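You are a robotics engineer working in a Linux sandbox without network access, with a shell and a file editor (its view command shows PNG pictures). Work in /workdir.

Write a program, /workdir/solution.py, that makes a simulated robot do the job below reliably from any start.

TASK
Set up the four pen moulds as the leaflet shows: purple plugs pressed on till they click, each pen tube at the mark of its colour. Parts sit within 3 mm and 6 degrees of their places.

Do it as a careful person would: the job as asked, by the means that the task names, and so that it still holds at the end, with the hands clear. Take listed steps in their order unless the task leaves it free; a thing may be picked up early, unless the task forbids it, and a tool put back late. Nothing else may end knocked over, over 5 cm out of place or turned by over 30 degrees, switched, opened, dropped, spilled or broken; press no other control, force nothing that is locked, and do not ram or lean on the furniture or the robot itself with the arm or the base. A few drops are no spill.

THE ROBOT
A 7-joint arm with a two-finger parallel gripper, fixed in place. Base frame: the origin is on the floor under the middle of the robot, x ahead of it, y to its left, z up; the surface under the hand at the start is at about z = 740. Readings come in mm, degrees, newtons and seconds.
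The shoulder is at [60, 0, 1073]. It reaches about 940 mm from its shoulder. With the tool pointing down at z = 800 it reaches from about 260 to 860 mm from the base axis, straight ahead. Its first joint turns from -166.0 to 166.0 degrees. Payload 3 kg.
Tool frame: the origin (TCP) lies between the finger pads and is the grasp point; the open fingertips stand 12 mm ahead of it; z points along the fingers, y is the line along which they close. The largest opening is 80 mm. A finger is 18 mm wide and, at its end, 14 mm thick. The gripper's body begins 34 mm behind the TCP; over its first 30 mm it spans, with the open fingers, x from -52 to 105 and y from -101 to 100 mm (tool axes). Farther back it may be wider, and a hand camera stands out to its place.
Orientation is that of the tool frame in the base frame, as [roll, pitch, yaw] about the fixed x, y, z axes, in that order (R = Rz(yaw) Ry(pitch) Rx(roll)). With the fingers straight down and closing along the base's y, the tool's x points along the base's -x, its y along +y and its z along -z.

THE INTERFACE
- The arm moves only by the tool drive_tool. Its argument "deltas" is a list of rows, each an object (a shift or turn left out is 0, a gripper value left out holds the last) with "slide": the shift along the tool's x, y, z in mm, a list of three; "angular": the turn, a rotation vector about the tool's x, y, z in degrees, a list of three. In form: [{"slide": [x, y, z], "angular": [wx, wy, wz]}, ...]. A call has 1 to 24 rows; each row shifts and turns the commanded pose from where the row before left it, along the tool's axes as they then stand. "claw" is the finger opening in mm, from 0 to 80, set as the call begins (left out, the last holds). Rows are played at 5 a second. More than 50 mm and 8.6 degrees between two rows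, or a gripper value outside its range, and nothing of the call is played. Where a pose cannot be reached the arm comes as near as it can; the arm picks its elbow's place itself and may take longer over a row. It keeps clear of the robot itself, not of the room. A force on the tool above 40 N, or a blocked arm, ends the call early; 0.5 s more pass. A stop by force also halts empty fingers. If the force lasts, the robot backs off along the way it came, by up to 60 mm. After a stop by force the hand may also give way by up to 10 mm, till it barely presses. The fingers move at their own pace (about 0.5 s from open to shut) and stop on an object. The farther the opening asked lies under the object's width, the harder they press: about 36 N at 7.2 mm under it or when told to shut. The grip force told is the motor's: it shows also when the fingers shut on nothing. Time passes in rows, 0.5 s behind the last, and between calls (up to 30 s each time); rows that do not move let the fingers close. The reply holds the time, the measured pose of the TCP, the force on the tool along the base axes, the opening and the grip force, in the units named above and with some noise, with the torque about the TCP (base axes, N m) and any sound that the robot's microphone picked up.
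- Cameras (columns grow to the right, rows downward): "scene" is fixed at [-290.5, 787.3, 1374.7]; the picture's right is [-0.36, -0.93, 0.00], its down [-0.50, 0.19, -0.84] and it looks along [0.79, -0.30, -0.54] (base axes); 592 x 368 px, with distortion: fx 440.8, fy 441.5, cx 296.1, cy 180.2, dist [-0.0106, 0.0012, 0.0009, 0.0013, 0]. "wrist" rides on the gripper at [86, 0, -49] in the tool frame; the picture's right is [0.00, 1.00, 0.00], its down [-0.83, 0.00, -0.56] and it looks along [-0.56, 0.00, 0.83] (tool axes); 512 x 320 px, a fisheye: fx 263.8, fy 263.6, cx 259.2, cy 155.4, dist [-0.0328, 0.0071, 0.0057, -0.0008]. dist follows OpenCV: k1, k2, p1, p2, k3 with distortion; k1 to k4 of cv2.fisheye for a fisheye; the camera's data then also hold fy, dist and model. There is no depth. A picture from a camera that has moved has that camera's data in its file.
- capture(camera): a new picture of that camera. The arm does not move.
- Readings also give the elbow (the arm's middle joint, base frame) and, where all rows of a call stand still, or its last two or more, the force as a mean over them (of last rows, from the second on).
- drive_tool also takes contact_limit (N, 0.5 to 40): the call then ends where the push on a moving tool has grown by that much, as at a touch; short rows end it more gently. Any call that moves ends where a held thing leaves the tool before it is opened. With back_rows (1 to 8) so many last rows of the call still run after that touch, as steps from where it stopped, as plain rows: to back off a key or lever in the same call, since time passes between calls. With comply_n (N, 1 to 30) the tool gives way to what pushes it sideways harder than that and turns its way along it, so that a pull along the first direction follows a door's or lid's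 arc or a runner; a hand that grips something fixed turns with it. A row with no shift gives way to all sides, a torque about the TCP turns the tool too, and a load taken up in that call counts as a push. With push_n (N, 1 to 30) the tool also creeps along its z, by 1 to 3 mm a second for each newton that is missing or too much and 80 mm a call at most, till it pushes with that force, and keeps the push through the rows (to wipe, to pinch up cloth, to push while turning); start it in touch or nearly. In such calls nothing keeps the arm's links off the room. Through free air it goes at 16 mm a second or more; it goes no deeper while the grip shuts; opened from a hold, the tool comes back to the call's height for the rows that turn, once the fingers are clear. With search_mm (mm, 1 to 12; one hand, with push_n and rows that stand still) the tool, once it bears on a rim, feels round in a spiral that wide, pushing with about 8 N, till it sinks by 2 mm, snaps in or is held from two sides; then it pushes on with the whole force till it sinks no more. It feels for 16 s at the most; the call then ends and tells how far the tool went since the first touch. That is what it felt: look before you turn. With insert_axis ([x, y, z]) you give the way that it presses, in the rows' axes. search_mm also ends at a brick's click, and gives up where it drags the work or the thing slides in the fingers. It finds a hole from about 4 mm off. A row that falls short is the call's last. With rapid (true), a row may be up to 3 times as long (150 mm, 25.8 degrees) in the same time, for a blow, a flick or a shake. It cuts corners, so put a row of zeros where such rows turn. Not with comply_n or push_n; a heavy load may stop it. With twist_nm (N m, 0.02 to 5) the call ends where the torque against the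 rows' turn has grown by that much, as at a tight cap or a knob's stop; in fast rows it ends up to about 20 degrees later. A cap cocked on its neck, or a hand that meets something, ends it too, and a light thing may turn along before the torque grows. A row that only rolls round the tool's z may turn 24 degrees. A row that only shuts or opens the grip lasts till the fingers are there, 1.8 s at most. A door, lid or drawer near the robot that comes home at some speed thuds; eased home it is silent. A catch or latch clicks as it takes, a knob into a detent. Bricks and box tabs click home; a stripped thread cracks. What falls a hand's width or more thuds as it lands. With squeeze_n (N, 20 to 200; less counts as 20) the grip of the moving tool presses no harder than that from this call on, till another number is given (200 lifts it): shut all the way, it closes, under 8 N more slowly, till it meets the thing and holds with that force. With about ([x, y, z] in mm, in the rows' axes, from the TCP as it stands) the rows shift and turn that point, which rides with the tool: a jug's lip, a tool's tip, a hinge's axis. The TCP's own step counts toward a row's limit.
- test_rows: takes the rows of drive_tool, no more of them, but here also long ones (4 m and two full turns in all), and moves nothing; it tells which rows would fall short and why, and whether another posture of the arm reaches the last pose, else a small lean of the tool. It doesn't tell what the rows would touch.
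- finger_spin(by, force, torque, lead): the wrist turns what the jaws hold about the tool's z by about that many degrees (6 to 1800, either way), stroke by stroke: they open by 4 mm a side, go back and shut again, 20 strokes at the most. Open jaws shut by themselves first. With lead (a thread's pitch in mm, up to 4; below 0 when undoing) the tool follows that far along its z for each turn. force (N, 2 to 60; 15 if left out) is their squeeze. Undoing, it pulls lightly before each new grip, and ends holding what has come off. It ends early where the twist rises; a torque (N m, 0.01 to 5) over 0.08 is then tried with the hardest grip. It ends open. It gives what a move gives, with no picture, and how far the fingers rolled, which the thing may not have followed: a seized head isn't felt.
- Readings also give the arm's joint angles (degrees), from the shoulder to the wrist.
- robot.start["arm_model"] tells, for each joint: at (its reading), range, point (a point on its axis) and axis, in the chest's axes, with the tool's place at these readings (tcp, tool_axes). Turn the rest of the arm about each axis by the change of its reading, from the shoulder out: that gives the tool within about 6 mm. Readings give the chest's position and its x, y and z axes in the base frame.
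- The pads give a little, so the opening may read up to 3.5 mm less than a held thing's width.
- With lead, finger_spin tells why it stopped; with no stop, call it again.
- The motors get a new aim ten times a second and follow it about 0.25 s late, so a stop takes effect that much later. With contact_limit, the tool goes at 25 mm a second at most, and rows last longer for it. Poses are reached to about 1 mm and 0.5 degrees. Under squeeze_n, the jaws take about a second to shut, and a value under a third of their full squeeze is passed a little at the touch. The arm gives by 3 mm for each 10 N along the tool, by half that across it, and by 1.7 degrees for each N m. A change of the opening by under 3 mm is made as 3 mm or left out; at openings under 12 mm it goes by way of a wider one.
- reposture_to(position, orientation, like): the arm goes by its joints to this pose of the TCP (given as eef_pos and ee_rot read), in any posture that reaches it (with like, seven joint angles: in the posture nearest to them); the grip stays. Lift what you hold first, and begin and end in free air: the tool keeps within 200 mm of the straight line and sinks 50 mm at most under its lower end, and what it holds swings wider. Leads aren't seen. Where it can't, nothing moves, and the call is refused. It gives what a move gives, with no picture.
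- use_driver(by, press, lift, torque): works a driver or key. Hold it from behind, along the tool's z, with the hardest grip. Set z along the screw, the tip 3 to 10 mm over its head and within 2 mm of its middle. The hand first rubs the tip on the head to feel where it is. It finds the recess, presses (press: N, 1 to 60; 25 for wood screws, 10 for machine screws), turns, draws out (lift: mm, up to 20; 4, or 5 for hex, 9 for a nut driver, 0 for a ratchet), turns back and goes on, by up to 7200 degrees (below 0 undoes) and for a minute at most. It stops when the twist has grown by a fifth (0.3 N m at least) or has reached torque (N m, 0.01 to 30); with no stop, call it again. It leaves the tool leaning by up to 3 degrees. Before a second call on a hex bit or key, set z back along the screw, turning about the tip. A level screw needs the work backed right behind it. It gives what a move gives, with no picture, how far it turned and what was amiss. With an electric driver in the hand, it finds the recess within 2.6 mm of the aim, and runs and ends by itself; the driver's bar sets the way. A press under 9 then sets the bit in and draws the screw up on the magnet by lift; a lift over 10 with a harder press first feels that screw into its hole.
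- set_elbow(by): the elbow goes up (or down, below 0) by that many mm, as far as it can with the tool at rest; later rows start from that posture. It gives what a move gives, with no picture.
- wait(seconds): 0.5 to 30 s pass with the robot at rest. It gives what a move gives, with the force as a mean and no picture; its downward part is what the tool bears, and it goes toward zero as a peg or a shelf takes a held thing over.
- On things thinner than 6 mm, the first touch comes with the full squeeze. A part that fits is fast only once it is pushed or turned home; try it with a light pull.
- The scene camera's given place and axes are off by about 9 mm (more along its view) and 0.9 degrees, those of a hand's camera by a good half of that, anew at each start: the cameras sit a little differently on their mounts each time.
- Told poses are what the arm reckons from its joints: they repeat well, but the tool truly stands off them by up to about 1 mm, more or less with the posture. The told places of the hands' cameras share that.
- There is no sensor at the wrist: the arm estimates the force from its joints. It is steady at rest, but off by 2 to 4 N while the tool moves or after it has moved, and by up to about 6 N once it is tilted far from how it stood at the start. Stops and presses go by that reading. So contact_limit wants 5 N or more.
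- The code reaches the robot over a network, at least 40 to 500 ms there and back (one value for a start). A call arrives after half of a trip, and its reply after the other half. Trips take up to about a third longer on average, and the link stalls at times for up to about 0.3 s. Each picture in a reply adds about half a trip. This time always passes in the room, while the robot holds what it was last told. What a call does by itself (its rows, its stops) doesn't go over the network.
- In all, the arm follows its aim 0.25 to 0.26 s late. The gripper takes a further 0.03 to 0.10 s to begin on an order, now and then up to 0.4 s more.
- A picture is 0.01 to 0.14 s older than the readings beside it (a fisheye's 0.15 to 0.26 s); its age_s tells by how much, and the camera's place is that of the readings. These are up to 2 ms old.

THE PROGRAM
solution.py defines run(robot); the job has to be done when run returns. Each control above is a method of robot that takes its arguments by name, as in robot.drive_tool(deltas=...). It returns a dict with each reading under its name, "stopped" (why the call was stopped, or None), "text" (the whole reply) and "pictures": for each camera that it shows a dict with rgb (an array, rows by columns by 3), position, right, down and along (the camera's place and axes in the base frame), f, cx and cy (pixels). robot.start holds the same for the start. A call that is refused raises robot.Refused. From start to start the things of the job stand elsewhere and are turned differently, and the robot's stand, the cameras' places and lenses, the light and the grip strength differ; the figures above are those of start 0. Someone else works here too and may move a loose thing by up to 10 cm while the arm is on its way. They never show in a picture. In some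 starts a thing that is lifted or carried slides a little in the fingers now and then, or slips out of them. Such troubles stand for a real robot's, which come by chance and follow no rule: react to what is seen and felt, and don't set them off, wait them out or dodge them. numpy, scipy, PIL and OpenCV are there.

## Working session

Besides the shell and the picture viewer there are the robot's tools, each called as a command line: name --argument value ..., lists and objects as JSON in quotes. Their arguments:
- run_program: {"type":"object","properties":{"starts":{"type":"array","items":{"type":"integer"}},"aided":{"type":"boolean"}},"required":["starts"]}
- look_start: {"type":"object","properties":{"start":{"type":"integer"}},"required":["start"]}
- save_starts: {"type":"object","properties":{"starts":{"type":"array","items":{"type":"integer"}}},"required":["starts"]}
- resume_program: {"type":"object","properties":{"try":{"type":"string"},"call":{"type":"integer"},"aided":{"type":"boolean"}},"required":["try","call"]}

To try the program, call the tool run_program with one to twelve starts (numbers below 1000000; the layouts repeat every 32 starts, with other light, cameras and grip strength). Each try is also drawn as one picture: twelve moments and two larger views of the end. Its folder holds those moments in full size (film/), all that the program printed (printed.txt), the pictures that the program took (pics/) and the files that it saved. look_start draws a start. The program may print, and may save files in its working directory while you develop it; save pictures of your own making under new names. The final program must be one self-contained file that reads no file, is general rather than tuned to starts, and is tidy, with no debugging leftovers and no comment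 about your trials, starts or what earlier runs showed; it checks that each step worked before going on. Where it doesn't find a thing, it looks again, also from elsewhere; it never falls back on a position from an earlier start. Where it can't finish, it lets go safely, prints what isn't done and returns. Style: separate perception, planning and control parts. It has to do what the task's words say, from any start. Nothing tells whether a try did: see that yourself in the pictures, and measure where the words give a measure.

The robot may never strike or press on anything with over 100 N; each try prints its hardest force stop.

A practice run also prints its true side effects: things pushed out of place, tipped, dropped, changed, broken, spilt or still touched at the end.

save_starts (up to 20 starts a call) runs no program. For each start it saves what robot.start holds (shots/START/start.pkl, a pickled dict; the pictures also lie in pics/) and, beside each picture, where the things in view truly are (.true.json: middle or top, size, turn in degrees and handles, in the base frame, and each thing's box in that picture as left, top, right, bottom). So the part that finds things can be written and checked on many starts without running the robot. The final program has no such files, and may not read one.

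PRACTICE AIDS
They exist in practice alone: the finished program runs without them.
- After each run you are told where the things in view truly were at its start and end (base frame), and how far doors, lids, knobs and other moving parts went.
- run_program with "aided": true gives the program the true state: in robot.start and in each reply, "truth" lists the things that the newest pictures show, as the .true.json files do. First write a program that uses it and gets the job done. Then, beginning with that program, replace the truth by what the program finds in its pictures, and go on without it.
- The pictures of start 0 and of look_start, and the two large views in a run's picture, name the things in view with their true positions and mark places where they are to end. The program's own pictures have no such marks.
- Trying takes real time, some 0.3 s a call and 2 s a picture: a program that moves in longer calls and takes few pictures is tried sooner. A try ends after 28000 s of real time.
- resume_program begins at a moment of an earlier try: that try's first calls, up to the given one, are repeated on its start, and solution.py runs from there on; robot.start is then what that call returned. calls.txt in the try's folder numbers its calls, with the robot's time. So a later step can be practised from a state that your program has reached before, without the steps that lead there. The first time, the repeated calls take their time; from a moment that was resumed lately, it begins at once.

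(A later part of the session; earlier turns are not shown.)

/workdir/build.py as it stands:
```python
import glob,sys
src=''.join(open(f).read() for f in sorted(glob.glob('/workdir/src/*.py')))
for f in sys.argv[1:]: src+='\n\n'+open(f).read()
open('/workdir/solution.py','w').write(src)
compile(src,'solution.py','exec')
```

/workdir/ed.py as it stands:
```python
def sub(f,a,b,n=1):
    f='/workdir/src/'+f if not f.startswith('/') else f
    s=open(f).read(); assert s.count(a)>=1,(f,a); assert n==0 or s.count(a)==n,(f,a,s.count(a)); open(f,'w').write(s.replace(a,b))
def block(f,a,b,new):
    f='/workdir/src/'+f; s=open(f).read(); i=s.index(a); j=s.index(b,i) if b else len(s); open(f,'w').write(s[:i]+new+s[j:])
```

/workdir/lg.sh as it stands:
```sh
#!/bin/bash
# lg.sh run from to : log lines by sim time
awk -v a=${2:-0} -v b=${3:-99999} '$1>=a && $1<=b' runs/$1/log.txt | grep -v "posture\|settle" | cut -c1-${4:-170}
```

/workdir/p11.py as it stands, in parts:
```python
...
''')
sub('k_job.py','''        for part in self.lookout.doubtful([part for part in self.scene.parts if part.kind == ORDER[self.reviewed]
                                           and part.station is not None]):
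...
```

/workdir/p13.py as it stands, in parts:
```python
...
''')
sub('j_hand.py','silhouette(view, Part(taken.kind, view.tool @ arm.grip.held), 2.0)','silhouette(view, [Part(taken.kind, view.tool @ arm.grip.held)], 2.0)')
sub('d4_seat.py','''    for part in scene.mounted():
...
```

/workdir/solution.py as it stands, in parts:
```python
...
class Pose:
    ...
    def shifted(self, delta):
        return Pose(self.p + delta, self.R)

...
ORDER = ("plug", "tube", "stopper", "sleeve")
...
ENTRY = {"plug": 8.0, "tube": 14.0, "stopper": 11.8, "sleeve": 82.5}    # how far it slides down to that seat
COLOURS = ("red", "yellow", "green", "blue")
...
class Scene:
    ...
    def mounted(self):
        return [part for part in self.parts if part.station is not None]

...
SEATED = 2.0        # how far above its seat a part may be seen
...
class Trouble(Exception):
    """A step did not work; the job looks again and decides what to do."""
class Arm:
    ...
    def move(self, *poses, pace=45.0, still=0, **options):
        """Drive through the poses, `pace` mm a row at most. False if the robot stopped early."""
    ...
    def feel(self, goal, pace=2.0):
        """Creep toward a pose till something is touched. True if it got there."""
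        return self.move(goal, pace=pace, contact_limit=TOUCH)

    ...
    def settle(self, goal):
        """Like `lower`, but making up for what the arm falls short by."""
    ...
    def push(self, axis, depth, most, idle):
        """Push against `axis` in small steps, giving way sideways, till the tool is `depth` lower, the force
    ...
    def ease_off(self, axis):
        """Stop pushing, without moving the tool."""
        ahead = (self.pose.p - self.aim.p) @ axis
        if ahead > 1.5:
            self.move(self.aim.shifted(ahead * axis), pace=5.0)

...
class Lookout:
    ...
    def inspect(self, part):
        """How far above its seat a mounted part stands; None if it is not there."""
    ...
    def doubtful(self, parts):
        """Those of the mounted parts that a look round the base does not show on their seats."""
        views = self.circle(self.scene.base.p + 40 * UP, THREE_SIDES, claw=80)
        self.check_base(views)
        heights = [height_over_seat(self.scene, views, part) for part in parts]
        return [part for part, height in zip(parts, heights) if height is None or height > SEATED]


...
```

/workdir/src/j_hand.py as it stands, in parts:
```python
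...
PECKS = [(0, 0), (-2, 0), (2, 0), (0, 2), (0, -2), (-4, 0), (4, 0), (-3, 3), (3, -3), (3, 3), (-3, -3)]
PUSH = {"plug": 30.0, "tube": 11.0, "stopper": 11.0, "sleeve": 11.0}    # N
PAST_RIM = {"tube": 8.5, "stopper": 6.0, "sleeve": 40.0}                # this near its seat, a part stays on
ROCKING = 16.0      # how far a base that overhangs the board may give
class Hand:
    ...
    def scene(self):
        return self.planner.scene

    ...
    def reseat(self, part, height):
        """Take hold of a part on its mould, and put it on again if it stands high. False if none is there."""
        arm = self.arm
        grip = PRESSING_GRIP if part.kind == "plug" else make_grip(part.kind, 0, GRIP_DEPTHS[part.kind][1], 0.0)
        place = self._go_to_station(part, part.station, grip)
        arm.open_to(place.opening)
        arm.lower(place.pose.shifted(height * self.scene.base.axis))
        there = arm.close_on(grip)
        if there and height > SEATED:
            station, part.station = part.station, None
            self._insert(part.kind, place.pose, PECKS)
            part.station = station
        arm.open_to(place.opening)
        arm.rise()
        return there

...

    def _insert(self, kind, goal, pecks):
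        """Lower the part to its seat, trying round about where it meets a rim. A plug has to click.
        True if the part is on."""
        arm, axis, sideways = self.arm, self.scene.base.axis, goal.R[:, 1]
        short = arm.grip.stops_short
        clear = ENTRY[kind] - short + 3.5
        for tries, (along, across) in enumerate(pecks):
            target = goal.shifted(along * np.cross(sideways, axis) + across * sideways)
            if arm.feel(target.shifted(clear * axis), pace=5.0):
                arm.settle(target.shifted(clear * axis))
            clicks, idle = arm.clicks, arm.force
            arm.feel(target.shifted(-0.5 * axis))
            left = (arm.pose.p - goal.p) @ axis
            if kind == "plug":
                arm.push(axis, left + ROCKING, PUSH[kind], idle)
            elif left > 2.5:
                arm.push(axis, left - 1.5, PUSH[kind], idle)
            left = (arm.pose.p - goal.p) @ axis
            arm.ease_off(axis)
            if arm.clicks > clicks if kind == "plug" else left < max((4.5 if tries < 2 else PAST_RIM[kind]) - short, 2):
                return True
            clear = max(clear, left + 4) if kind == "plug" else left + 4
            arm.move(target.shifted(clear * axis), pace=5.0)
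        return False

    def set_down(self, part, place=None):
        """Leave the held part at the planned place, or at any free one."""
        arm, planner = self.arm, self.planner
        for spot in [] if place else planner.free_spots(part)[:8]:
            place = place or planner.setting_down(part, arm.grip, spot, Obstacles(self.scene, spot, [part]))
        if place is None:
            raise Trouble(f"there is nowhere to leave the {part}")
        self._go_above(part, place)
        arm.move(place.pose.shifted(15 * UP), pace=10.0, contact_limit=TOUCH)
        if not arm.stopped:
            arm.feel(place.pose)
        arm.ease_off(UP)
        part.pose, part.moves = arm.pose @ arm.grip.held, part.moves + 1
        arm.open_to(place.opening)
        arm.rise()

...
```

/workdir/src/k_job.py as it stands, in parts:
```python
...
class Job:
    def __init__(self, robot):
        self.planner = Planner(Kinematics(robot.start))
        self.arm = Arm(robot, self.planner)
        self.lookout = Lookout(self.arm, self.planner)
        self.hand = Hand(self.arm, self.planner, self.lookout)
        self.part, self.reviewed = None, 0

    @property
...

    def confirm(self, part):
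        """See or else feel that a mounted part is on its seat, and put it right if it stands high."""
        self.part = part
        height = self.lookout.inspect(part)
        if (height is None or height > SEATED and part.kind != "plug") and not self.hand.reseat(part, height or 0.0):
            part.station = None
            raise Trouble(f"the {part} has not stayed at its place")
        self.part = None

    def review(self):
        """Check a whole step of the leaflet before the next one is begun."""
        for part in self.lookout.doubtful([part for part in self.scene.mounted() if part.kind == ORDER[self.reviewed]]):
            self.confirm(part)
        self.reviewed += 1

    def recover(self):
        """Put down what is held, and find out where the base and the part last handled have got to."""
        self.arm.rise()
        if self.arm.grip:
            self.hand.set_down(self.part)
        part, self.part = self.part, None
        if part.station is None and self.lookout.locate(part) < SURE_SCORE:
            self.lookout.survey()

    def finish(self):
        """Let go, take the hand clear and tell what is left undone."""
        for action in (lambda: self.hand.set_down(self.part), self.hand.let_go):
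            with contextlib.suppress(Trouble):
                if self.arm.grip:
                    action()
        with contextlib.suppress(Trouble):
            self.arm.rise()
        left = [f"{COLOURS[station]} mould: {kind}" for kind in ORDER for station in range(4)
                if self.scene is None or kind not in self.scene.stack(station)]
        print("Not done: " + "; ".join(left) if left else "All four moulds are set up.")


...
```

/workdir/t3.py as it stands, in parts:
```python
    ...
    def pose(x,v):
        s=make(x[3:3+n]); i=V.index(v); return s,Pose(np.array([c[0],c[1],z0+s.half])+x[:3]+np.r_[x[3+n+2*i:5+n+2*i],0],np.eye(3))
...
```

```bash
cd /workdir; cat > p15.py <<'E'
from ed import *
block('j_hand.py','    def _insert(self','    def set_down(','''    def _insert(self, kind, goal, pecks):
        """Lower the part to its seat, trying round about where it meets a rim. A plug has to click.
        True if the part is on."""
        arm, axis, sideways = self.arm, self.scene.base.axis, goal.R[:, 1]
        short, clicks = arm.grip.stops_short, arm.clicks
        clear, tries = ENTRY[kind] - short + 3.5, []
        for along, across in pecks:
            target = goal.shifted(along * np.cross(sideways, axis) + across * sideways)
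            left = self._peck(kind, target, clear)
            if arm.clicks > clicks if kind == "plug" else left < max(4.5 - short, 2):
                return True
            tries.append((left, target))
            clear = left + 15
            arm.move(target.shifted(clear * axis), pace=5.0)
        # A part that has slid in the fingers is home before the tool is: leave it where it went deepest.
        left, target = min(tries, key=lambda item: item[0])
        return left + short < PAST_RIM[kind] and self._peck(kind, target, clear) + short < PAST_RIM[kind]

    def _peck(self, kind, target, clear):
        """Come down from `clear` above the target and press. Gives how far short of it the tool has stopped."""
        arm, axis = self.arm, self.scene.base.axis
        if arm.feel(target.shifted(clear * axis), pace=5.0):
            arm.settle(target.shifted(clear * axis))
        idle = arm.force
        arm.feel(target.shifted(-0.5 * axis))
        left = (arm.pose.p - target.p) @ axis
        if kind == "plug":
            arm.push(axis, left + ROCKING, PUSH[kind], idle)
        elif left > 2.5:
            arm.push(axis, left - 1.5, PUSH[kind], idle)
        left = (arm.pose.p - target.p) @ axis
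        arm.ease_off(axis)
        return left

''')
sub('j_hand.py','''PAST_RIM = {"tube": 8.5, "stopper": 6.0, "sleeve": 40.0}                # this near its seat, a part stays on''',
'''PAST_RIM = {"plug": -np.inf, "tube": 8.5, "stopper": 6.0, "sleeve": 40.0}   # this near its seat, a part stays on''')
sub('j_hand.py','''PUSH = {"plug": 30.0, "tube": 11.0, "stopper": 11.0, "sleeve": 11.0}    # N''','''PUSH = {"plug": 30.0, "tube": 11.0, "stopper": 11.0, "sleeve": 11.0}        # N''')
sub('j_hand.py','''            self._insert(part.kind, place.pose, PECKS)
''','''            if not self._insert(part.kind, place.pose, PECKS):
                raise Trouble(f"the {part} does not go on")
''')
block('k_job.py','    def confirm(self','    def recover(','''    def confirm(self, part):
        """See that a mounted part is on its seat; where it is not seen so, take hold of it and put it right.
        A plug that has clicked only has to be there. True if the part is known to be home."""
        self.part = part
        height = self.lookout.inspect(part)
        if height is None or height > SEATED and part.kind != "plug":
            if not self.hand.reseat(part, height or 0.0):
                part.station = None
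                raise Trouble(f"the {part} has not stayed at its place")
            height = self.lookout.inspect(part)
        self.part = None
        return part.kind == "plug" or height is not None and height <= SEATED

    def review(self):
        """Check a whole step of the leaflet before the next one is begun."""
        parts = [part for part in self.scene.mounted() if part.kind == ORDER[self.reviewed]]
        self.unconfirmed += [part for part in self.lookout.doubtful(parts) if not self.confirm(part)]
        self.reviewed += 1

''')
sub('k_job.py','''        self.part, self.reviewed = None, 0
''','''        self.part = None        # the part being handled
        self.reviewed = 0       # how many of the leaflet's steps are done and checked
        self.unconfirmed = []   # mounted parts that could not be seen to be home
''')
sub('k_job.py','''        print("Not done: "''','''        left += [f"{COLOURS[part.station]} mould: {part.kind} not seen to be home" for part in self.unconfirmed]
        print("Not done: "''')
E
python3 p15.py; python3 build.py dbg.py; python3 -m pyflakes solution.py 2>/dev/null | head
```

```text
(no output)
```

run_program --starts '[54,55,56,57,58,59,60,61,62,63,64,65]' --aided true

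```text
start 54: the program ran to its end; ended at 1128 s after 575 calls; force stops 0; side effects: none; picture: runs/026_start54/film.png
truly, at the start (base frame, mm): pen mould base middle [594.0, -271.0, 767.0], turned -146.0 degrees; pen tube middle [597.0, 234.0, 782.0], turned 137.0 degrees; top stopper middle [504.0, -518.0, 752.0], turned -74.0 degrees; clear sleeve middle [454.0, -493.0, 755.0], turned -85.0 degrees; pen tube middle [533.0, 284.0, 748.0], turned 0.0 degrees; top stopper middle [553.0, -445.0, 764.0], turned -168.0 degrees; clear sleeve middle [651.0, -551.0, 792.0], turned 47.0 degrees; pen tube middle [598.0, 165.0, 782.0], turned -31.0 degrees; top stopper middle [697.0, -110.0, 764.0], turned -107.0 degrees; clear sleeve middle [458.0, -565.0, 755.0], turned -89.0 degrees; pen tube middle [522.0, 180.0, 782.0], turned 67.0 degrees; top stopper middle [543.0, -91.0, 764.0], turned 22.0 degrees; clear sleeve middle [709.0, -414.0, 792.0], turned 175.0 degrees; foot plug middle [577.0, 89.0, 769.0], turned 104.0 degrees; foot plug middle [527.0, -35.0, 769.0], turned 91.0 degrees; foot plug middle [653.0, 82.0, 769.0], turned -88.0 degrees
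truly, at the end (base frame, mm): pen mould base middle [595.0, -271.0, 767.0], turned -146.0 degrees; pen tube middle [677.0, -226.0, 824.0], turned 141.0 degrees; top stopper middle [522.0, -329.0, 856.0], turned 170.0 degrees; clear sleeve middle [574.0, -296.0, 825.0], turned -172.0 degrees; pen tube middle [625.0, -260.0, 824.0], turned 94.0 degrees; top stopper middle [573.0, -294.0, 856.0], turned 151.0 degrees; clear sleeve middle [625.0, -261.0, 825.0], turned 50.0 degrees; pen tube middle [573.0, -295.0, 824.0], turned -26.0 degrees; top stopper middle [625.0, -260.0, 856.0], turned -134.0 degrees; clear sleeve middle [522.0, -329.0, 825.0], turned 171.0 degrees; pen tube middle [521.0, -330.0, 824.0], turned 72.0 degrees; top stopper middle [676.0, -226.0, 856.0], turned 27.0 degrees; clear sleeve middle [677.0, -226.0, 825.0], turned 179.0 degrees; foot plug middle [625.0, -261.0, 791.0], turned 80.0 degrees; foot plug middle [676.0, -226.0, 791.0], turned 95.0 degrees; foot plug middle [573.0, -295.0, 791.0], turned -84.0 degrees
Setback: the plug is not where it was.
All four moulds are set up.
real 721s cpu 67s sim 1127s calls 575 pics 125

start 55: the program ran to its end; ended at 1077 s after 551 calls; force stops 0; side effects: none; picture: runs/026_start55/film.png
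truly, at the start (base frame, mm): pen mould base middle [517.0, -107.0, 765.0], turned 168.0 degrees; pen tube middle [639.0, 277.0, 782.0], turned 118.0 degrees; top stopper middle [546.0, -520.0, 764.0], turned 3.0 degrees; clear sleeve middle [576.0, -218.0, 792.0], turned 119.0 degrees; pen tube middle [529.0, 308.0, 748.0], turned 1.0 degrees; top stopper middle [514.0, -466.0, 764.0], turned 154.0 degrees; clear sleeve middle [586.0, -541.0, 792.0], turned -93.0 degrees; pen tube middle [637.0, 199.0, 782.0], turned -75.0 degrees; top stopper middle [743.0, -354.0, 752.0], turned 153.0 degrees; clear sleeve middle [440.0, -394.0, 754.0], turned 85.0 degrees; pen tube middle [475.0, 204.0, 748.0], turned 90.0 degrees; top stopper middle [695.0, -389.0, 764.0], turned 114.0 degrees; clear sleeve middle [556.0, -349.0, 792.0], turned 157.0 degrees; foot plug middle [568.0, 112.0, 769.0], turned -13.0 degrees; foot plug middle [594.0, 41.0, 769.0], turned 0.0 degrees; foot plug middle [658.0, 105.0, 769.0], turned 0.0 degrees
truly, at the end (base frame, mm): pen mould base middle [517.0, -107.0, 765.0], turned 168.0 degrees; pen tube middle [605.0, -134.0, 824.0], turned 106.0 degrees; top stopper middle [544.0, -121.0, 854.0], turned -161.0 degrees; clear sleeve middle [605.0, -134.0, 825.0], turned 62.0 degrees; pen tube middle [544.0, -121.0, 823.0], turned -147.0 degrees; top stopper middle [604.0, -133.0, 855.0], turned 51.0 degrees; clear sleeve middle [483.0, -109.0, 823.0], turned -105.0 degrees; pen tube middle [484.0, -109.0, 822.0], turned -86.0 degrees; top stopper middle [423.0, -96.0, 852.0], turned 141.0 degrees; clear sleeve middle [423.0, -96.0, 822.0], turned 123.0 degrees; pen tube middle [423.0, -96.0, 821.0], turned -162.0 degrees; top stopper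 middle [483.0, -109.0, 853.0], turned 103.0 degrees; clear sleeve middle [544.0, -122.0, 824.0], turned 145.0 degrees; foot plug middle [606.0, -134.0, 791.0], turned 5.0 degrees; foot plug middle [545.0, -121.0, 790.0], turned -12.0 degrees; foot plug middle [485.0, -109.0, 789.0], turned -56.0 degrees
Setback: the plug is not where it was.
Setback: the part has slipped out of the fingers.
All four moulds are set up.
real 677s cpu 68s sim 1077s calls 551 pics 121

start 56: the program ran to its end; ended at 1187 s after 591 calls; force stops 0; side effects: none; picture: runs/026_start56/film.png
truly, at the start (base frame, mm): pen mould base middle [545.0, -55.0, 767.0], turned 89.0 degrees; pen tube middle [654.0, 387.0, 770.0], turned 105.0 degrees; top stopper middle [522.0, -294.0, 764.0], turned 101.0 degrees; clear sleeve middle [517.0, -237.0, 792.0], turned -78.0 degrees; pen tube middle [594.0, 335.0, 782.0], turned -90.0 degrees; top stopper middle [693.0, -310.0, 764.0], turned 155.0 degrees; clear sleeve middle [528.0, -460.0, 792.0], turned -172.0 degrees; pen tube middle [622.0, 294.0, 782.0], turned -110.0 degrees; top stopper middle [660.0, -8.0, 764.0], turned 12.0 degrees; clear sleeve middle [661.0, -407.0, 792.0], turned 56.0 degrees; pen tube middle [519.0, 317.0, 782.0], turned -134.0 degrees; top stopper middle [585.0, -434.0, 764.0], turned -148.0 degrees; clear sleeve middle [602.0, -321.0, 792.0], turned 15.0 degrees; foot plug middle [444.0, 201.0, 752.0], turned -171.0 degrees; foot plug middle [594.0, 141.0, 769.0], turned 0.0 degrees; foot plug middle [658.0, 205.0, 769.0], turned 0.0 degrees
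truly, at the end (base frame, mm): pen mould base middle [546.0, -55.0, 767.0], turned 89.0 degrees; pen tube middle [537.0, -148.0, 824.0], turned 59.0 degrees; top stopper middle [538.0, -86.0, 856.0], turned -170.0 degrees; clear sleeve middle [537.0, -147.0, 825.0], turned -153.0 degrees; pen tube middle [537.0, -85.0, 824.0], turned 149.0 degrees; top stopper middle [539.0, -23.0, 856.0], turned 94.0 degrees; clear sleeve middle [538.0, -23.0, 825.0], turned 142.0 degrees; pen tube middle [538.0, -23.0, 824.0], turned -154.0 degrees; top stopper middle [537.0, -147.0, 856.0], turned -63.0 degrees; clear sleeve middle [539.0, 39.0, 825.0], turned 100.0 degrees; pen tube middle [539.0, 38.0, 824.0], turned -90.0 degrees; top stopper middle [539.0, 39.0, 856.0], turned -178.0 degrees; clear sleeve middle [538.0, -85.0, 825.0], turned -31.0 degrees; foot plug middle [538.0, 38.0, 791.0], turned 81.0 degrees; foot plug middle [537.0, -148.0, 791.0], turned -46.0 degrees; foot plug middle [538.0, -24.0, 791.0], turned -106.0 degrees
All four moulds are set up.
real 779s cpu 92s sim 1186s calls 591 pics 127

start 57: the program ran to its end; ended at 977 s after 520 calls; force stops 0; side effects: none; picture: runs/026_start57/film.png
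truly, at the start (base frame, mm): pen mould base middle [655.0, 80.0, 766.0], turned 3.0 degrees; pen tube middle [747.0, 362.0, 782.0], turned -69.0 degrees; top stopper middle [808.0, -224.0, 764.0], turned 144.0 degrees; clear sleeve middle [628.0, -363.0, 792.0], turned 140.0 degrees; pen tube middle [711.0, 367.0, 782.0], turned 123.0 degrees; top stopper middle [683.0, -2.0, 764.0], turned -78.0 degrees; clear sleeve middle [617.0, -205.0, 792.0], turned -26.0 degrees; pen tube middle [761.0, 325.0, 782.0], turned -114.0 degrees; top stopper middle [779.0, -82.0, 764.0], turned -70.0 degrees; clear sleeve middle [692.0, -316.0, 792.0], turned -117.0 degrees; pen tube middle [683.0, 324.0, 782.0], turned -88.0 degrees; top stopper middle [742.0, -2.0, 764.0], turned 19.0 degrees; clear sleeve middle [644.0, -142.0, 792.0], turned 48.0 degrees; foot plug middle [597.0, 295.0, 769.0], turned -70.0 degrees; foot plug middle [645.0, 227.0, 769.0], turned -59.0 degrees; foot plug middle [745.0, 252.0, 769.0], turned 50.0 degrees
truly, at the end (base frame, mm): pen mould base middle [656.0, 80.0, 766.0], turned 2.0 degrees; pen tube middle [562.0, 84.0, 822.0], turned -70.0 degrees; top stopper middle [748.0, 92.0, 855.0], turned 144.0 degrees; clear sleeve middle [686.0, 89.0, 824.0], turned 140.0 degrees; pen tube middle [625.0, 86.0, 822.0], turned 123.0 degrees; top stopper middle [562.0, 85.0, 853.0], turned -138.0 degrees; clear sleeve middle [563.0, 84.0, 823.0], turned -26.0 degrees; pen tube middle [687.0, 89.0, 823.0], turned 170.0 degrees; top stopper middle [686.0, 89.0, 855.0], turned -45.0 degrees; clear sleeve middle [748.0, 92.0, 825.0], turned -116.0 degrees; pen tube middle [748.0, 92.0, 824.0], turned -87.0 degrees; top stopper middle [624.0, 87.0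, 854.0], turned -40.0 degrees; clear sleeve middle [625.0, 87.0, 823.0], turned 48.0 degrees; foot plug middle [563.0, 84.0, 789.0], turned -70.0 degrees; foot plug middle [625.0, 87.0, 789.0], turned -73.0 degrees; foot plug middle [749.0, 92.0, 791.0], turned -25.0 degrees
All four moulds are set up.
real 660s cpu 62s sim 977s calls 520 pics 114

start 58: the program ran to its end; ended at 1103 s after 594 calls; force stops 1, the hardest at 40 N; side effects: none; picture: runs/026_start58/film.png
truly, at the start (base frame, mm): pen mould base middle [522.0, -12.0, 765.0], turned 174.0 degrees; pen tube middle [656.0, 360.0, 748.0], turned 1.0 degrees; top stopper middle [527.0, -335.0, 764.0], turned 38.0 degrees; clear sleeve middle [459.0, -298.0, 755.0], turned -88.0 degrees; pen tube middle [579.0, 321.0, 782.0], turned -51.0 degrees; top stopper middle [701.0, -505.0, 764.0], turned 34.0 degrees; clear sleeve middle [514.0, -497.0, 792.0], turned 64.0 degrees; pen tube middle [644.0, 199.0, 782.0], turned 83.0 degrees; top stopper middle [746.0, -304.0, 752.0], turned 55.0 degrees; clear sleeve middle [645.0, -441.0, 792.0], turned 142.0 degrees; pen tube middle [534.0, 260.0, 782.0], turned 3.0 degrees; top stopper middle [585.0, -424.0, 764.0], turned 13.0 degrees; clear sleeve middle [589.0, -375.0, 792.0], turned -117.0 degrees; foot plug middle [533.0, 152.0, 769.0], turned -118.0 degrees; foot plug middle [463.0, 88.0, 752.0], turned -141.0 degrees; foot plug middle [658.0, 155.0, 769.0], turned 0.0 degrees
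truly, at the end (base frame, mm): pen mould base middle [523.0, -12.0, 765.0], turned 174.0 degrees; pen tube middle [614.0, -30.0, 824.0], turned -111.0 degrees; top stopper middle [613.0, -29.0, 855.0], turned -73.0 degrees; clear sleeve middle [429.0, -11.0, 822.0], turned -76.0 degrees; pen tube middle [552.0, -23.0, 823.0], turned -55.0 degrees; top stopper middle [490.0, -16.0, 853.0], turned -152.0 degrees; clear sleeve middle [552.0, -23.0, 824.0], turned 59.0 degrees; pen tube middle [491.0, -17.0, 822.0], turned 76.0 degrees; top stopper middle [552.0, -23.0, 854.0], turned 49.0 degrees; clear sleeve middle [491.0, -16.0, 823.0], turned 135.0 degrees; pen tube middle [428.0, -10.0, 821.0], turned -3.0 degrees; top stopper middle [428.0, -10.0, 852.0], turned 157.0 degrees; clear sleeve middle [614.0, -29.0, 825.0], turned -123.0 degrees; foot plug middle [614.0, -29.0, 791.0], turned -154.0 degrees; foot plug middle [429.0, -11.0, 788.0], turned -24.0 degrees; foot plug middle [491.0, -17.0, 789.0], turned 70.0 degrees
All four moulds are set up.
real 715s cpu 78s sim 1102s calls 594 pics 129

start 59: the program ran to its end; ended at 1194 s after 672 calls; force stops 0; side effects: none; picture: runs/026_start59/film.png
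truly, at the start (base frame, mm): pen mould base middle [600.0, 293.0, 767.0], turned -46.0 degrees; pen tube middle [349.0, 592.0, 782.0], turned -83.0 degrees; top stopper middle [497.0, 257.0, 747.0], turned -48.0 degrees; clear sleeve middle [734.0, 101.0, 792.0], turned 9.0 degrees; pen tube middle [276.0, 606.0, 748.0], turned -137.0 degrees; top stopper middle [595.0, 159.0, 748.0], turned 116.0 degrees; clear sleeve middle [858.0, 73.0, 792.0], turned -157.0 degrees; pen tube middle [450.0, 594.0, 782.0], turned -89.0 degrees; top stopper middle [687.0, 300.0, 764.0], turned 62.0 degrees; clear sleeve middle [785.0, -69.0, 755.0], turned 136.0 degrees; pen tube middle [387.0, 500.0, 782.0], turned -132.0 degrees; top stopper middle [909.0, 152.0, 764.0], turned -127.0 degrees; clear sleeve middle [908.0, 235.0, 754.0], turned -46.0 degrees; foot plug middle [429.0, 404.0, 769.0], turned 45.0 degrees; foot plug middle [481.0, 433.0, 769.0], turned 44.0 degrees; foot plug middle [472.0, 498.0, 769.0], turned -59.0 degrees
truly, at the end (base frame, mm): pen mould base middle [600.0, 293.0, 767.0], turned -46.0 degrees; pen tube middle [540.0, 365.0, 824.0], turned -128.0 degrees; top stopper middle [627.0, 277.0, 856.0], turned -117.0 degrees; clear sleeve middle [584.0, 321.0, 825.0], turned -51.0 degrees; pen tube middle [584.0, 320.0, 824.0], turned -151.0 degrees; top stopper middle [584.0, 320.0, 856.0], turned 74.0 degrees; clear sleeve middle [541.0, 365.0, 825.0], turned 113.0 degrees; pen tube middle [627.0, 276.0, 824.0], turned -150.0 degrees; top stopper middle [541.0, 365.0, 856.0], turned -163.0 degrees; clear sleeve middle [627.0, 276.0, 825.0], turned -13.0 degrees; pen tube middle [670.0, 231.0, 824.0], turned 169.0 degrees; top stopper middle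 [670.0, 231.0, 856.0], turned 173.0 degrees; clear sleeve middle [670.0, 232.0, 825.0], turned -121.0 degrees; foot plug middle [540.0, 365.0, 791.0], turned -15.0 degrees; foot plug middle [584.0, 321.0, 791.0], turned -46.0 degrees; foot plug middle [670.0, 232.0, 791.0], turned 151.0 degrees
Setback: the plug is not where it was.
Setback: the yellow tube does not keep still over its place.
All four moulds are set up.
real 772s cpu 91s sim 1194s calls 672 pics 148

start 60: the program ran to its end; ended at 946 s after 540 calls; force stops 0; side effects: none; picture: runs/026_start60/film.png
truly, at the start (base frame, mm): pen mould base middle [561.0, -28.0, 766.0], turned -15.0 degrees; pen tube middle [646.0, 423.0, 782.0], turned 174.0 degrees; top stopper middle [755.0, -334.0, 747.0], turned -97.0 degrees; clear sleeve middle [549.0, -288.0, 792.0], turned -117.0 degrees; pen tube middle [529.0, 392.0, 782.0], turned -174.0 degrees; top stopper middle [640.0, -261.0, 765.0], turned -9.0 degrees; clear sleeve middle [685.0, -396.0, 792.0], turned 46.0 degrees; pen tube middle [678.0, 370.0, 782.0], turned -176.0 degrees; top stopper middle [688.0, -138.0, 764.0], turned 46.0 degrees; clear sleeve middle [683.0, -288.0, 792.0], turned 50.0 degrees; pen tube middle [567.0, 369.0, 782.0], turned 135.0 degrees; top stopper middle [634.0, -362.0, 764.0], turned -35.0 degrees; clear sleeve middle [546.0, -195.0, 792.0], turned 78.0 degrees; foot plug middle [537.0, 223.0, 769.0], turned 96.0 degrees; foot plug middle [581.0, 151.0, 769.0], turned 168.0 degrees; foot plug middle [634.0, 276.0, 769.0], turned -142.0 degrees
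truly, at the end (base frame, mm): pen mould base middle [562.0, -28.0, 766.0], turned -15.0 degrees; pen tube middle [474.0, 4.0, 822.0], turned 174.0 degrees; top stopper middle [653.0, -45.0, 856.0], turned 51.0 degrees; clear sleeve middle [533.0, -13.0, 823.0], turned -131.0 degrees; pen tube middle [533.0, -13.0, 822.0], turned 171.0 degrees; top stopper middle [593.0, -28.0, 855.0], turned 154.0 degrees; clear sleeve middle [654.0, -44.0, 825.0], turned 30.0 degrees; pen tube middle [593.0, -28.0, 823.0], turned 169.0 degrees; top stopper middle [474.0, 4.0, 853.0], turned -29.0 degrees; clear sleeve middle [594.0, -29.0, 824.0], turned 34.0 degrees; pen tube middle [653.0, -45.0, 824.0], turned 120.0 degrees; top stopper middle [533.0, -12.0, 854.0], turned 130.0 degrees; clear sleeve middle [474.0, 4.0, 823.0], turned 77.0 degrees; foot plug middle [474.0, 4.0, 789.0], turned 96.0 degrees; foot plug middle [534.0, -12.0, 789.0], turned 153.0 degrees; foot plug middle [653.0, -45.0, 791.0], turned 143.0 degrees
All four moulds are set up.
real 649s cpu 66s sim 946s calls 540 pics 115

start 61: the program ran to its end; ended at 1190 s after 593 calls; force stops 0; side effects: none; picture: runs/026_start61/film.png
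truly, at the start (base frame, mm): pen mould base middle [520.0, -10.0, 765.0], turned -123.0 degrees; pen tube middle [692.0, 340.0, 782.0], turned 94.0 degrees; top stopper middle [557.0, -356.0, 764.0], turned -86.0 degrees; clear sleeve middle [699.0, -268.0, 792.0], turned 67.0 degrees; pen tube middle [615.0, 376.0, 782.0], turned -24.0 degrees; top stopper middle [572.0, -436.0, 764.0], turned -3.0 degrees; clear sleeve middle [531.0, -260.0, 792.0], turned 126.0 degrees; pen tube middle [694.0, 257.0, 782.0], turned 26.0 degrees; top stopper middle [682.0, 38.0, 764.0], turned -35.0 degrees; clear sleeve middle [564.0, -521.0, 755.0], turned -179.0 degrees; pen tube middle [575.0, 307.0, 782.0], turned 25.0 degrees; top stopper middle [453.0, -311.0, 747.0], turned -83.0 degrees; clear sleeve middle [701.0, -324.0, 792.0], turned 92.0 degrees; foot plug middle [555.0, 232.0, 769.0], turned -55.0 degrees; foot plug middle [614.0, 183.0, 769.0], turned 93.0 degrees; foot plug middle [668.0, 206.0, 769.0], turned -1.0 degrees
truly, at the end (base frame, mm): pen mould base middle [520.0, -10.0, 765.0], turned -122.0 degrees; pen tube middle [573.0, 64.0, 826.0], turned 123.0 degrees; top stopper middle [572.0, 64.0, 857.0], turned -129.0 degrees; clear sleeve middle [573.0, 64.0, 827.0], turned 35.0 degrees; pen tube middle [540.0, 12.0, 824.0], turned 5.0 degrees; top stopper middle [505.0, -41.0, 853.0], turned 25.0 degrees; clear sleeve middle [541.0, 12.0, 825.0], turned 163.0 degrees; pen tube middle [507.0, -41.0, 822.0], turned 54.0 degrees; top stopper middle [539.0, 12.0, 855.0], turned -21.0 degrees; clear sleeve middle [474.0, -93.0, 821.0], turned -143.0 degrees; pen tube middle [473.0, -93.0, 820.0], turned 53.0 degrees; top stopper middle [471.0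, -93.0, 851.0], turned 121.0 degrees; clear sleeve middle [506.0, -40.0, 823.0], turned 13.0 degrees; foot plug middle [576.0, 64.0, 793.0], turned -100.0 degrees; foot plug middle [542.0, 12.0, 791.0], turned 106.0 degrees; foot plug middle [476.0, -93.0, 787.0], turned 177.0 degrees
Setback: the part has slipped out of the fingers.
Setback: the part has slipped out of the fingers.
All four moulds are set up.
real 769s cpu 92s sim 1190s calls 593 pics 133

start 62: the program ran to its end; ended at 1091 s after 537 calls; force stops 0; side effects: none; picture: runs/026_start62/film.png
truly, at the start (base frame, mm): pen mould base middle [470.0, 314.0, 765.0], turned 24.0 degrees; pen tube middle [342.0, 612.0, 782.0], turned 64.0 degrees; top stopper middle [742.0, 50.0, 764.0], turned 93.0 degrees; clear sleeve middle [759.0, 162.0, 792.0], turned -114.0 degrees; pen tube middle [286.0, 571.0, 782.0], turned -2.0 degrees; top stopper middle [670.0, 304.0, 764.0], turned -141.0 degrees; clear sleeve middle [617.0, 235.0, 792.0], turned 151.0 degrees; pen tube middle [380.0, 622.0, 782.0], turned -45.0 degrees; top stopper middle [655.0, 363.0, 764.0], turned 93.0 degrees; clear sleeve middle [804.0, 33.0, 792.0], turned -7.0 degrees; pen tube middle [255.0, 489.0, 748.0], turned -44.0 degrees; top stopper middle [677.0, 38.0, 747.0], turned 134.0 degrees; clear sleeve middle [873.0, 83.0, 792.0], turned -10.0 degrees; foot plug middle [381.0, 530.0, 769.0], turned 45.0 degrees; foot plug middle [354.0, 438.0, 769.0], turned -6.0 degrees; foot plug middle [426.0, 575.0, 769.0], turned 45.0 degrees
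truly, at the end (base frame, mm): pen mould base middle [469.0, 313.0, 765.0], turned 24.0 degrees; pen tube middle [378.0, 280.0, 815.0], turned 41.0 degrees; top stopper middle [433.0, 304.0, 851.0], turned -4.0 degrees; clear sleeve middle [435.0, 306.0, 821.0], turned -135.0 degrees; pen tube middle [435.0, 305.0, 820.0], turned -23.0 degrees; top stopper middle [377.0, 279.0, 847.0], turned 153.0 degrees; clear sleeve middle [378.0, 281.0, 816.0], turned 130.0 degrees; pen tube middle [491.0, 330.0, 824.0], turned -66.0 degrees; top stopper middle [489.0, 329.0, 856.0], turned 72.0 degrees; clear sleeve middle [492.0, 330.0, 825.0], turned -28.0 degrees; pen tube middle [548.0, 355.0, 829.0], turned -49.0 degrees; top stopper middle [546.0, 353.0, 860.0], turned -101.0 degrees; clear sleeve middle [548.0, 355.0, 830.0], turned 164.0 degrees; foot plug middle [437.0, 307.0, 787.0], turned -36.0 degrees; foot plug middle [380.0, 282.0, 782.0], turned -27.0 degrees; foot plug middle [493.0, 332.0, 791.0], turned -36.0 degrees
All four moulds are set up.
real 719s cpu 64s sim 1091s calls 537 pics 120

start 63: the program ran to its end; ended at 1050 s after 552 calls; force stops 0; side effects: none; picture: runs/026_start63/film.png
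truly, at the start (base frame, mm): pen mould base middle [581.0, 8.0, 767.0], turned -90.0 degrees; pen tube middle [661.0, 458.0, 748.0], turned 0.0 degrees; top stopper middle [512.0, -421.0, 752.0], turned 165.0 degrees; clear sleeve middle [507.0, -179.0, 792.0], turned 156.0 degrees; pen tube middle [549.0, 437.0, 770.0], turned -60.0 degrees; top stopper middle [614.0, -363.0, 764.0], turned 71.0 degrees; clear sleeve middle [583.0, -313.0, 792.0], turned -23.0 degrees; pen tube middle [629.0, 351.0, 782.0], turned -105.0 degrees; top stopper middle [655.0, 27.0, 764.0], turned -71.0 degrees; clear sleeve middle [747.0, -151.0, 754.0], turned 94.0 degrees; pen tube middle [535.0, 333.0, 782.0], turned 40.0 degrees; top stopper middle [497.0, -69.0, 752.0], turned -8.0 degrees; clear sleeve middle [760.0, -342.0, 755.0], turned 90.0 degrees; foot plug middle [599.0, 290.0, 769.0], turned -17.0 degrees; foot plug middle [543.0, 212.0, 769.0], turned -6.0 degrees; foot plug middle [670.0, 294.0, 769.0], turned -17.0 degrees
truly, at the end (base frame, mm): pen mould base middle [581.0, 8.0, 767.0], turned -90.0 degrees; pen tube middle [589.0, 101.0, 824.0], turned -91.0 degrees; top stopper middle [590.0, -86.0, 856.0], turned 120.0 degrees; clear sleeve middle [589.0, 101.0, 825.0], turned -159.0 degrees; pen tube middle [589.0, 39.0, 824.0], turned -15.0 degrees; top stopper middle [589.0, 39.0, 856.0], turned -154.0 degrees; clear sleeve middle [589.0, 39.0, 825.0], turned 23.0 degrees; pen tube middle [589.0, -23.0, 824.0], turned -150.0 degrees; top stopper middle [589.0, 101.0, 856.0], turned 168.0 degrees; clear sleeve middle [589.0, -85.0, 825.0], turned -60.0 degrees; pen tube middle [589.0, -85.0, 824.0], turned -3.0 degrees; top stopper middle [589.0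, -24.0, 856.0], turned -98.0 degrees; clear sleeve middle [590.0, -23.0, 825.0], turned 5.0 degrees; foot plug middle [589.0, 39.0, 791.0], turned -14.0 degrees; foot plug middle [589.0, 101.0, 791.0], turned 10.0 degrees; foot plug middle [589.0, -85.0, 791.0], turned 14.0 degrees
Setback: the plug is not where it was.
All four moulds are set up.
real 670s cpu 68s sim 1050s calls 552 pics 122

start 64: the program ran to its end; ended at 1133 s after 600 calls; force stops 0; side effects: none; picture: runs/026_start64/film.png
truly, at the start (base frame, mm): pen mould base middle [430.0, 533.0, 766.0], turned -153.0 degrees; pen tube middle [244.0, 826.0, 782.0], turned -105.0 degrees; top stopper middle [837.0, 335.0, 747.0], turned -41.0 degrees; clear sleeve middle [576.0, 411.0, 792.0], turned 139.0 degrees; pen tube middle [240.0, 764.0, 782.0], turned -28.0 degrees; top stopper middle [685.0, 215.0, 764.0], turned -111.0 degrees; clear sleeve middle [602.0, 281.0, 792.0], turned -143.0 degrees; pen tube middle [315.0, 765.0, 782.0], turned -45.0 degrees; top stopper middle [651.0, 555.0, 752.0], turned -103.0 degrees; clear sleeve middle [571.0, 331.0, 792.0], turned -50.0 degrees; pen tube middle [245.0, 677.0, 782.0], turned -33.0 degrees; top stopper middle [707.0, 260.0, 764.0], turned -119.0 degrees; clear sleeve middle [744.0, 214.0, 792.0], turned -43.0 degrees; foot plug middle [285.0, 606.0, 769.0], turned -20.0 degrees; foot plug middle [361.0, 627.0, 769.0], turned 45.0 degrees; foot plug middle [362.0, 718.0, 769.0], turned 45.0 degrees
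truly, at the end (base frame, mm): pen mould base middle [430.0, 532.0, 766.0], turned -153.0 degrees; pen tube middle [516.0, 567.0, 824.0], turned -122.0 degrees; top stopper middle [350.0, 483.0, 853.0], turned -97.0 degrees; clear sleeve middle [406.0, 511.0, 824.0], turned 137.0 degrees; pen tube middle [461.0, 539.0, 823.0], turned -32.0 degrees; top stopper middle [516.0, 567.0, 856.0], turned 142.0 degrees; clear sleeve middle [460.0, 539.0, 824.0], turned -146.0 degrees; pen tube middle [406.0, 510.0, 823.0], turned -49.0 degrees; top stopper middle [461.0, 539.0, 855.0], turned -136.0 degrees; clear sleeve middle [516.0, 567.0, 825.0], turned -83.0 degrees; pen tube middle [350.0, 483.0, 822.0], turned -35.0 degrees; top stopper middle [406.0, 510.0, 854.0], turned 118.0 degrees; clear sleeve middle [350.0, 483.0, 823.0], turned -46.0 degrees; foot plug middle [516.0, 567.0, 791.0], turned -82.0 degrees; foot plug middle [461.0, 539.0, 790.0], turned 42.0 degrees; foot plug middle [351.0, 483.0, 789.0], turned 87.0 degrees
Setback: the plug is not where it was.
All four moulds are set up.
real 752s cpu 79s sim 1133s calls 600 pics 131

start 65: the program ran to its end; ended at 1074 s after 597 calls; force stops 0; side effects: none; picture: runs/026_start65/film.png
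truly, at the start (base frame, mm): pen mould base middle [603.0, -79.0, 766.0], turned -174.0 degrees; pen tube middle [692.0, 260.0, 782.0], turned 34.0 degrees; top stopper middle [603.0, -437.0, 764.0], turned 74.0 degrees; clear sleeve middle [455.0, -390.0, 755.0], turned -95.0 degrees; pen tube middle [613.0, 268.0, 782.0], turned 117.0 degrees; top stopper middle [513.0, -308.0, 764.0], turned 179.0 degrees; clear sleeve middle [630.0, -521.0, 792.0], turned -29.0 degrees; pen tube middle [645.0, 190.0, 782.0], turned -3.0 degrees; top stopper middle [749.0, -200.0, 752.0], turned -173.0 degrees; clear sleeve middle [690.0, -457.0, 792.0], turned -152.0 degrees; pen tube middle [569.0, 204.0, 782.0], turned 166.0 degrees; top stopper middle [538.0, -524.0, 764.0], turned 82.0 degrees; clear sleeve middle [554.0, -457.0, 792.0], turned 172.0 degrees; foot plug middle [580.0, 108.0, 769.0], turned -34.0 degrees; foot plug middle [569.0, 33.0, 769.0], turned 135.0 degrees; foot plug middle [689.0, 94.0, 769.0], turned 40.0 degrees
truly, at the end (base frame, mm): pen mould base middle [604.0, -79.0, 766.0], turned -174.0 degrees; pen tube middle [696.0, -78.0, 824.0], turned 42.0 degrees; top stopper middle [511.0, -96.0, 854.0], turned -68.0 degrees; clear sleeve middle [511.0, -96.0, 823.0], turned 66.0 degrees; pen tube middle [635.0, -84.0, 823.0], turned 124.0 degrees; top stopper middle [696.0, -78.0, 855.0], turned -174.0 degrees; clear sleeve middle [635.0, -84.0, 824.0], turned -22.0 degrees; pen tube middle [573.0, -91.0, 823.0], turned 4.0 degrees; top stopper middle [573.0, -90.0, 854.0], turned -165.0 degrees; clear sleeve middle [574.0, -90.0, 824.0], turned -144.0 degrees; pen tube middle [512.0, -96.0, 822.0], turned 157.0 degrees; top stopper middle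 [635.0, -84.0, 855.0], turned -136.0 degrees; clear sleeve middle [697.0, -78.0, 825.0], turned 179.0 degrees; foot plug middle [635.0, -84.0, 790.0], turned -72.0 degrees; foot plug middle [697.0, -78.0, 791.0], turned 143.0 degrees; foot plug middle [512.0, -96.0, 789.0], turned 32.0 degrees
Setback: the part has slipped out of the fingers.
Setback: the part has slipped out of the fingers.
All four moulds are set up.
real 703s cpu 75s sim 1074s calls 597 pics 132
```

```bash
cd /workdir; ls runs/026_start58 | head -20; grep -n "stopped" runs/026_start58/log.txt | cut -c1-220; t=$(grep "stopped" runs/026_start58/log.txt | head -1 | awk '{print $1}'); ./lg.sh 026_start58 $((t-60)) $((t+40)); echo; t=$(grep "keep still" runs/026_start59/log.txt | head -1 | awk '{print $1}'); ./lg.sh 026_start59 $((t-70)) $((t+90))
```

```text
calls.txt
data.pkl
film
film.png
log.txt
pics
printed.txt
solution.py
71:  386 c215    stopped: stopped in row 2: the force on the tool passed its limit at 40 N (the readings are from after the stop); the commanded pose is now the measured one [-1.1, -1.6, 6.4] 22.6
  336 c187    again v41 plug 1.06 [18.7  2.7 -8.3] tilt 0 err [ 0.5 -0.4 -0.3] tilt 0
  336 c187 TASK plug tilt 0 at [-26. -78.] r604 -> 3 slant 0 lean 0/1 cost 0.0+0.0+0.3 open 32
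  349 c193    again v43 plug 1.05 [-0.2 -0.1  0.1] tilt 0 err [ 0.3 -0.5 -0.2] tilt 0
  357 c197    feel [ 0.1 -0.1  0.1] F [-0.1 -0.5  2.1] ang 0.3
  359 c198    gap 22.6
  366 c202    held v44 0.0 gap 22.6 plug true [ 0.1 -0.4 -0.3] tilt 1/1 
  366 c202    base v44 [-0.4  0.4  0.   0.   0.  -0.1] 0.99 90
  373 c205    held v45 0.0 gap 22.6 plug true [ 0.5  0.2 -0.3] tilt 1/1 
  373 c205    base v45 [-0.1 -0.4  0.   0.   0.   0. ] 0.83 44
  374 c206    feel [-0.8 -0.5 -0.7] F [ 0.  -1.4  2. ] ang 0.2
  378 c209    feel [-0.8 -0.   1.8] F [-1.1 -0.6  4.9] ang 0.2
  386 c215    stopped: stopped in row 2: the force on the tool passed its limit at 40 N (the readings are from after the stop); the commanded pose is now the measured one
  386 c215     heard: snap [-1.1, -1.6, 6.4]
  386 c215    push went 6.1 side [-1.7  0. ] F [-0.7 -0.5  4.7]
  392 c219    height v46 plug 3 -0.6 1
  405 c228    base v49 [ 0.4  0.3  0.   0.   0.1 -0.1] 0.98 455
  405 c228    base v49 [ 0.2 -0.1 -0.3  0.5  0.1  0. ] 0.57 455
  405 c228    base v49 [ 0.4 -3.7  0.   0.   0.1 -0.1] 0.98 456
  405 c228    height v49 plug 3 -0.9 3
  405 c228    height v49 plug 0 -0.8 3
  405 c228    height v49 plug 1 -0.6 3
  405 c228    height v49 plug 2 -0.9 3
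  405 c228 TASK blue tube tilt 0 at [-72. 353.] r594 -> 3 slant 0 lean 0/1 cost 0.0+0.0+0.2 open 25
  417 c234    again v51 blue tube 1.18 [ 0.1  0.1 -0.4] tilt 0 err [ 0.3  0.1 -0.3] tilt 0
  423 c236    feel [-0.3  0.3 -1.5] F [-0.4 -2.3  2.1] ang 0.2
  424 c237    gap 15.1

  518 c309    feel [-0.1 -0.4 -1.6] F [ 0.7 -0.1 -0.5] ang 0.2
  537 c321    again v69 yellow tube 1.08 [1.4 1.1 0.8] tilt 90 err [ 0.3 -0.8 -0.2] tilt 90
  537 c321 TASK yellow tube tilt 89 at [-44. 240.] r615 -> 1 slant -45 lean 45/44 cost 0.1+0.4+0.5 open 25
  550 c327    again v71 yellow tube 0.92 [1.  2.2 0. ] tilt 90 err [ 1.3  1.4 -0.1] tilt 90
  556 c330    feel [-0.4 -0.2 -0.4] F [0.  1.6 0.4] ang 0.2
  557 c331    gap 14.2
  569 c336    held v72 0.0 gap 14.2 tube true [0.8 0.1 2.2] tilt 180/0 
  569 c336    base v72 [0.1 0.5 0.  0.  0.  0.2] 0.96 87
  574 c339    held v73 SLID 8.9 gap 14.2 tube true [1.3 0.5 1.9] tilt 180/0 
  574 c339    base v73 [0.1 0.2 0.  0.  0.  0. ] 0.86 63
  577 c342    held v74 SLID 10.8 gap 14.2 tube true [1.3 0.8 1.7] tilt 180/0 
  577 c342    base v74 [0.  0.  0.  0.  0.  0.1] 0.84 67
  579 c345    held v75 SLID 3.8 gap 14.2 tube true [1.3 0.4 1.7] tilt 180/0 
  579 c345    base v75 [-0.1  0.2  0.   0.   0.   0. ] 0.96 67
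  581 c348    held v76 SLID 9.6 gap 14.2 tube true [ 1.2 -0.1  1.9] tilt 180/0 
  581 c348    base v76 [-0. -0.  0.  0.  0.  0.] 0.99 64
  582 c349 TROUBLE the yellow tube does not keep still over its place
  598 c353    feel [ 0.   0.4 -0.2] F [ 1.9 -1.6  0.4] ang 0.1
  614 c364    again v79 yellow tube 1.03 [-9.2  0.1 -0.2] tilt 90 err [-1.9  0.2 -0.2] tilt 90
  614 c364 TASK yellow tube tilt 89 at [-51. 247.] r609 -> 1 slant -45 lean 45/44 cost 0.0+0.4+0.5 open 25
  633 c371    again v81 yellow tube 1.01 [ 1.7 -0.1 -0. ] tilt 90 err [-0.2  0.1 -0.2] tilt 90
  638 c373    feel [-0.9  0.5 -0.2] F [ 1.5  0.6 -0.1] ang 0.2
  639 c374    gap 14.2
  650 c379    held v82 0.0 gap 14.2 tube true [-0.1  0.   0.1] tilt 180/0 
  650 c379    base v82 [-0.  -0.7  0.   0.   0.  -0.1] 0.99 65
  655 c382    held v83 0.0 gap 14.2 tube true [-0.3 -0.  -0.1] tilt 180/0 
  655 c382    base v83 [ 0.1  0.5  0.   0.   0.  -0.1] 0.80 68
  656 c383    feel [-1.   0.1 -0.2] F [0.1 0.6 0.2] ang 0.0
  661 c386    feel [-0.5 -0.3 -0.4] F [-0.9  0.2  0. ] ang 0.0
  665 c390    height v84 tube 1 -0.7 1
```

```bash
cd /workdir; cat t44.py | head -40; python3 t44.py 026_start59 72 73 74 76; grep -h -A1 "heard: snap" runs/02[3-6]_*/log.txt | grep "push went" | sed 's/.*F \[//; s/\]//' | awk '{print int($3/3)*3}' | sort -n | uniq -c
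```

```text
# overlay of held part / target part, cropped
from dev import *
d,view,scene=lrun('runs/'+sys.argv[1])
ims=[]
for i in map(int,sys.argv[2:]):
    v=view(i); sc=scene(min(i+1,len(d['views'])-1))
    im=show(v,np.zeros((0,3)),s=3,g=1.2)
    if v.grip: im=show(v,SHAPES[v.grip.kind].contour(v.tool@v.grip.held,v.camera.p)[0][::3],im=im,s=3); c=(v.tool@v.grip.held).p
    else:
        p=min(sc.loose(),key=lambda p:np.linalg.norm(p.pose.p-v.tool.p)); im=show(v,p.shape.contour(p.pose,v.camera.p)[0][::3],im=im,s=3); c=p.pose.p
    im=crop(im,v,c,45,3,420)
    cv2.putText(im,str(i),(8,24),0,.8,(0,255,255),2); ims.append(im)
grid(ims,3)
      1 3
      2 12
     12 15
     55 18
    103 21
     15 24
```

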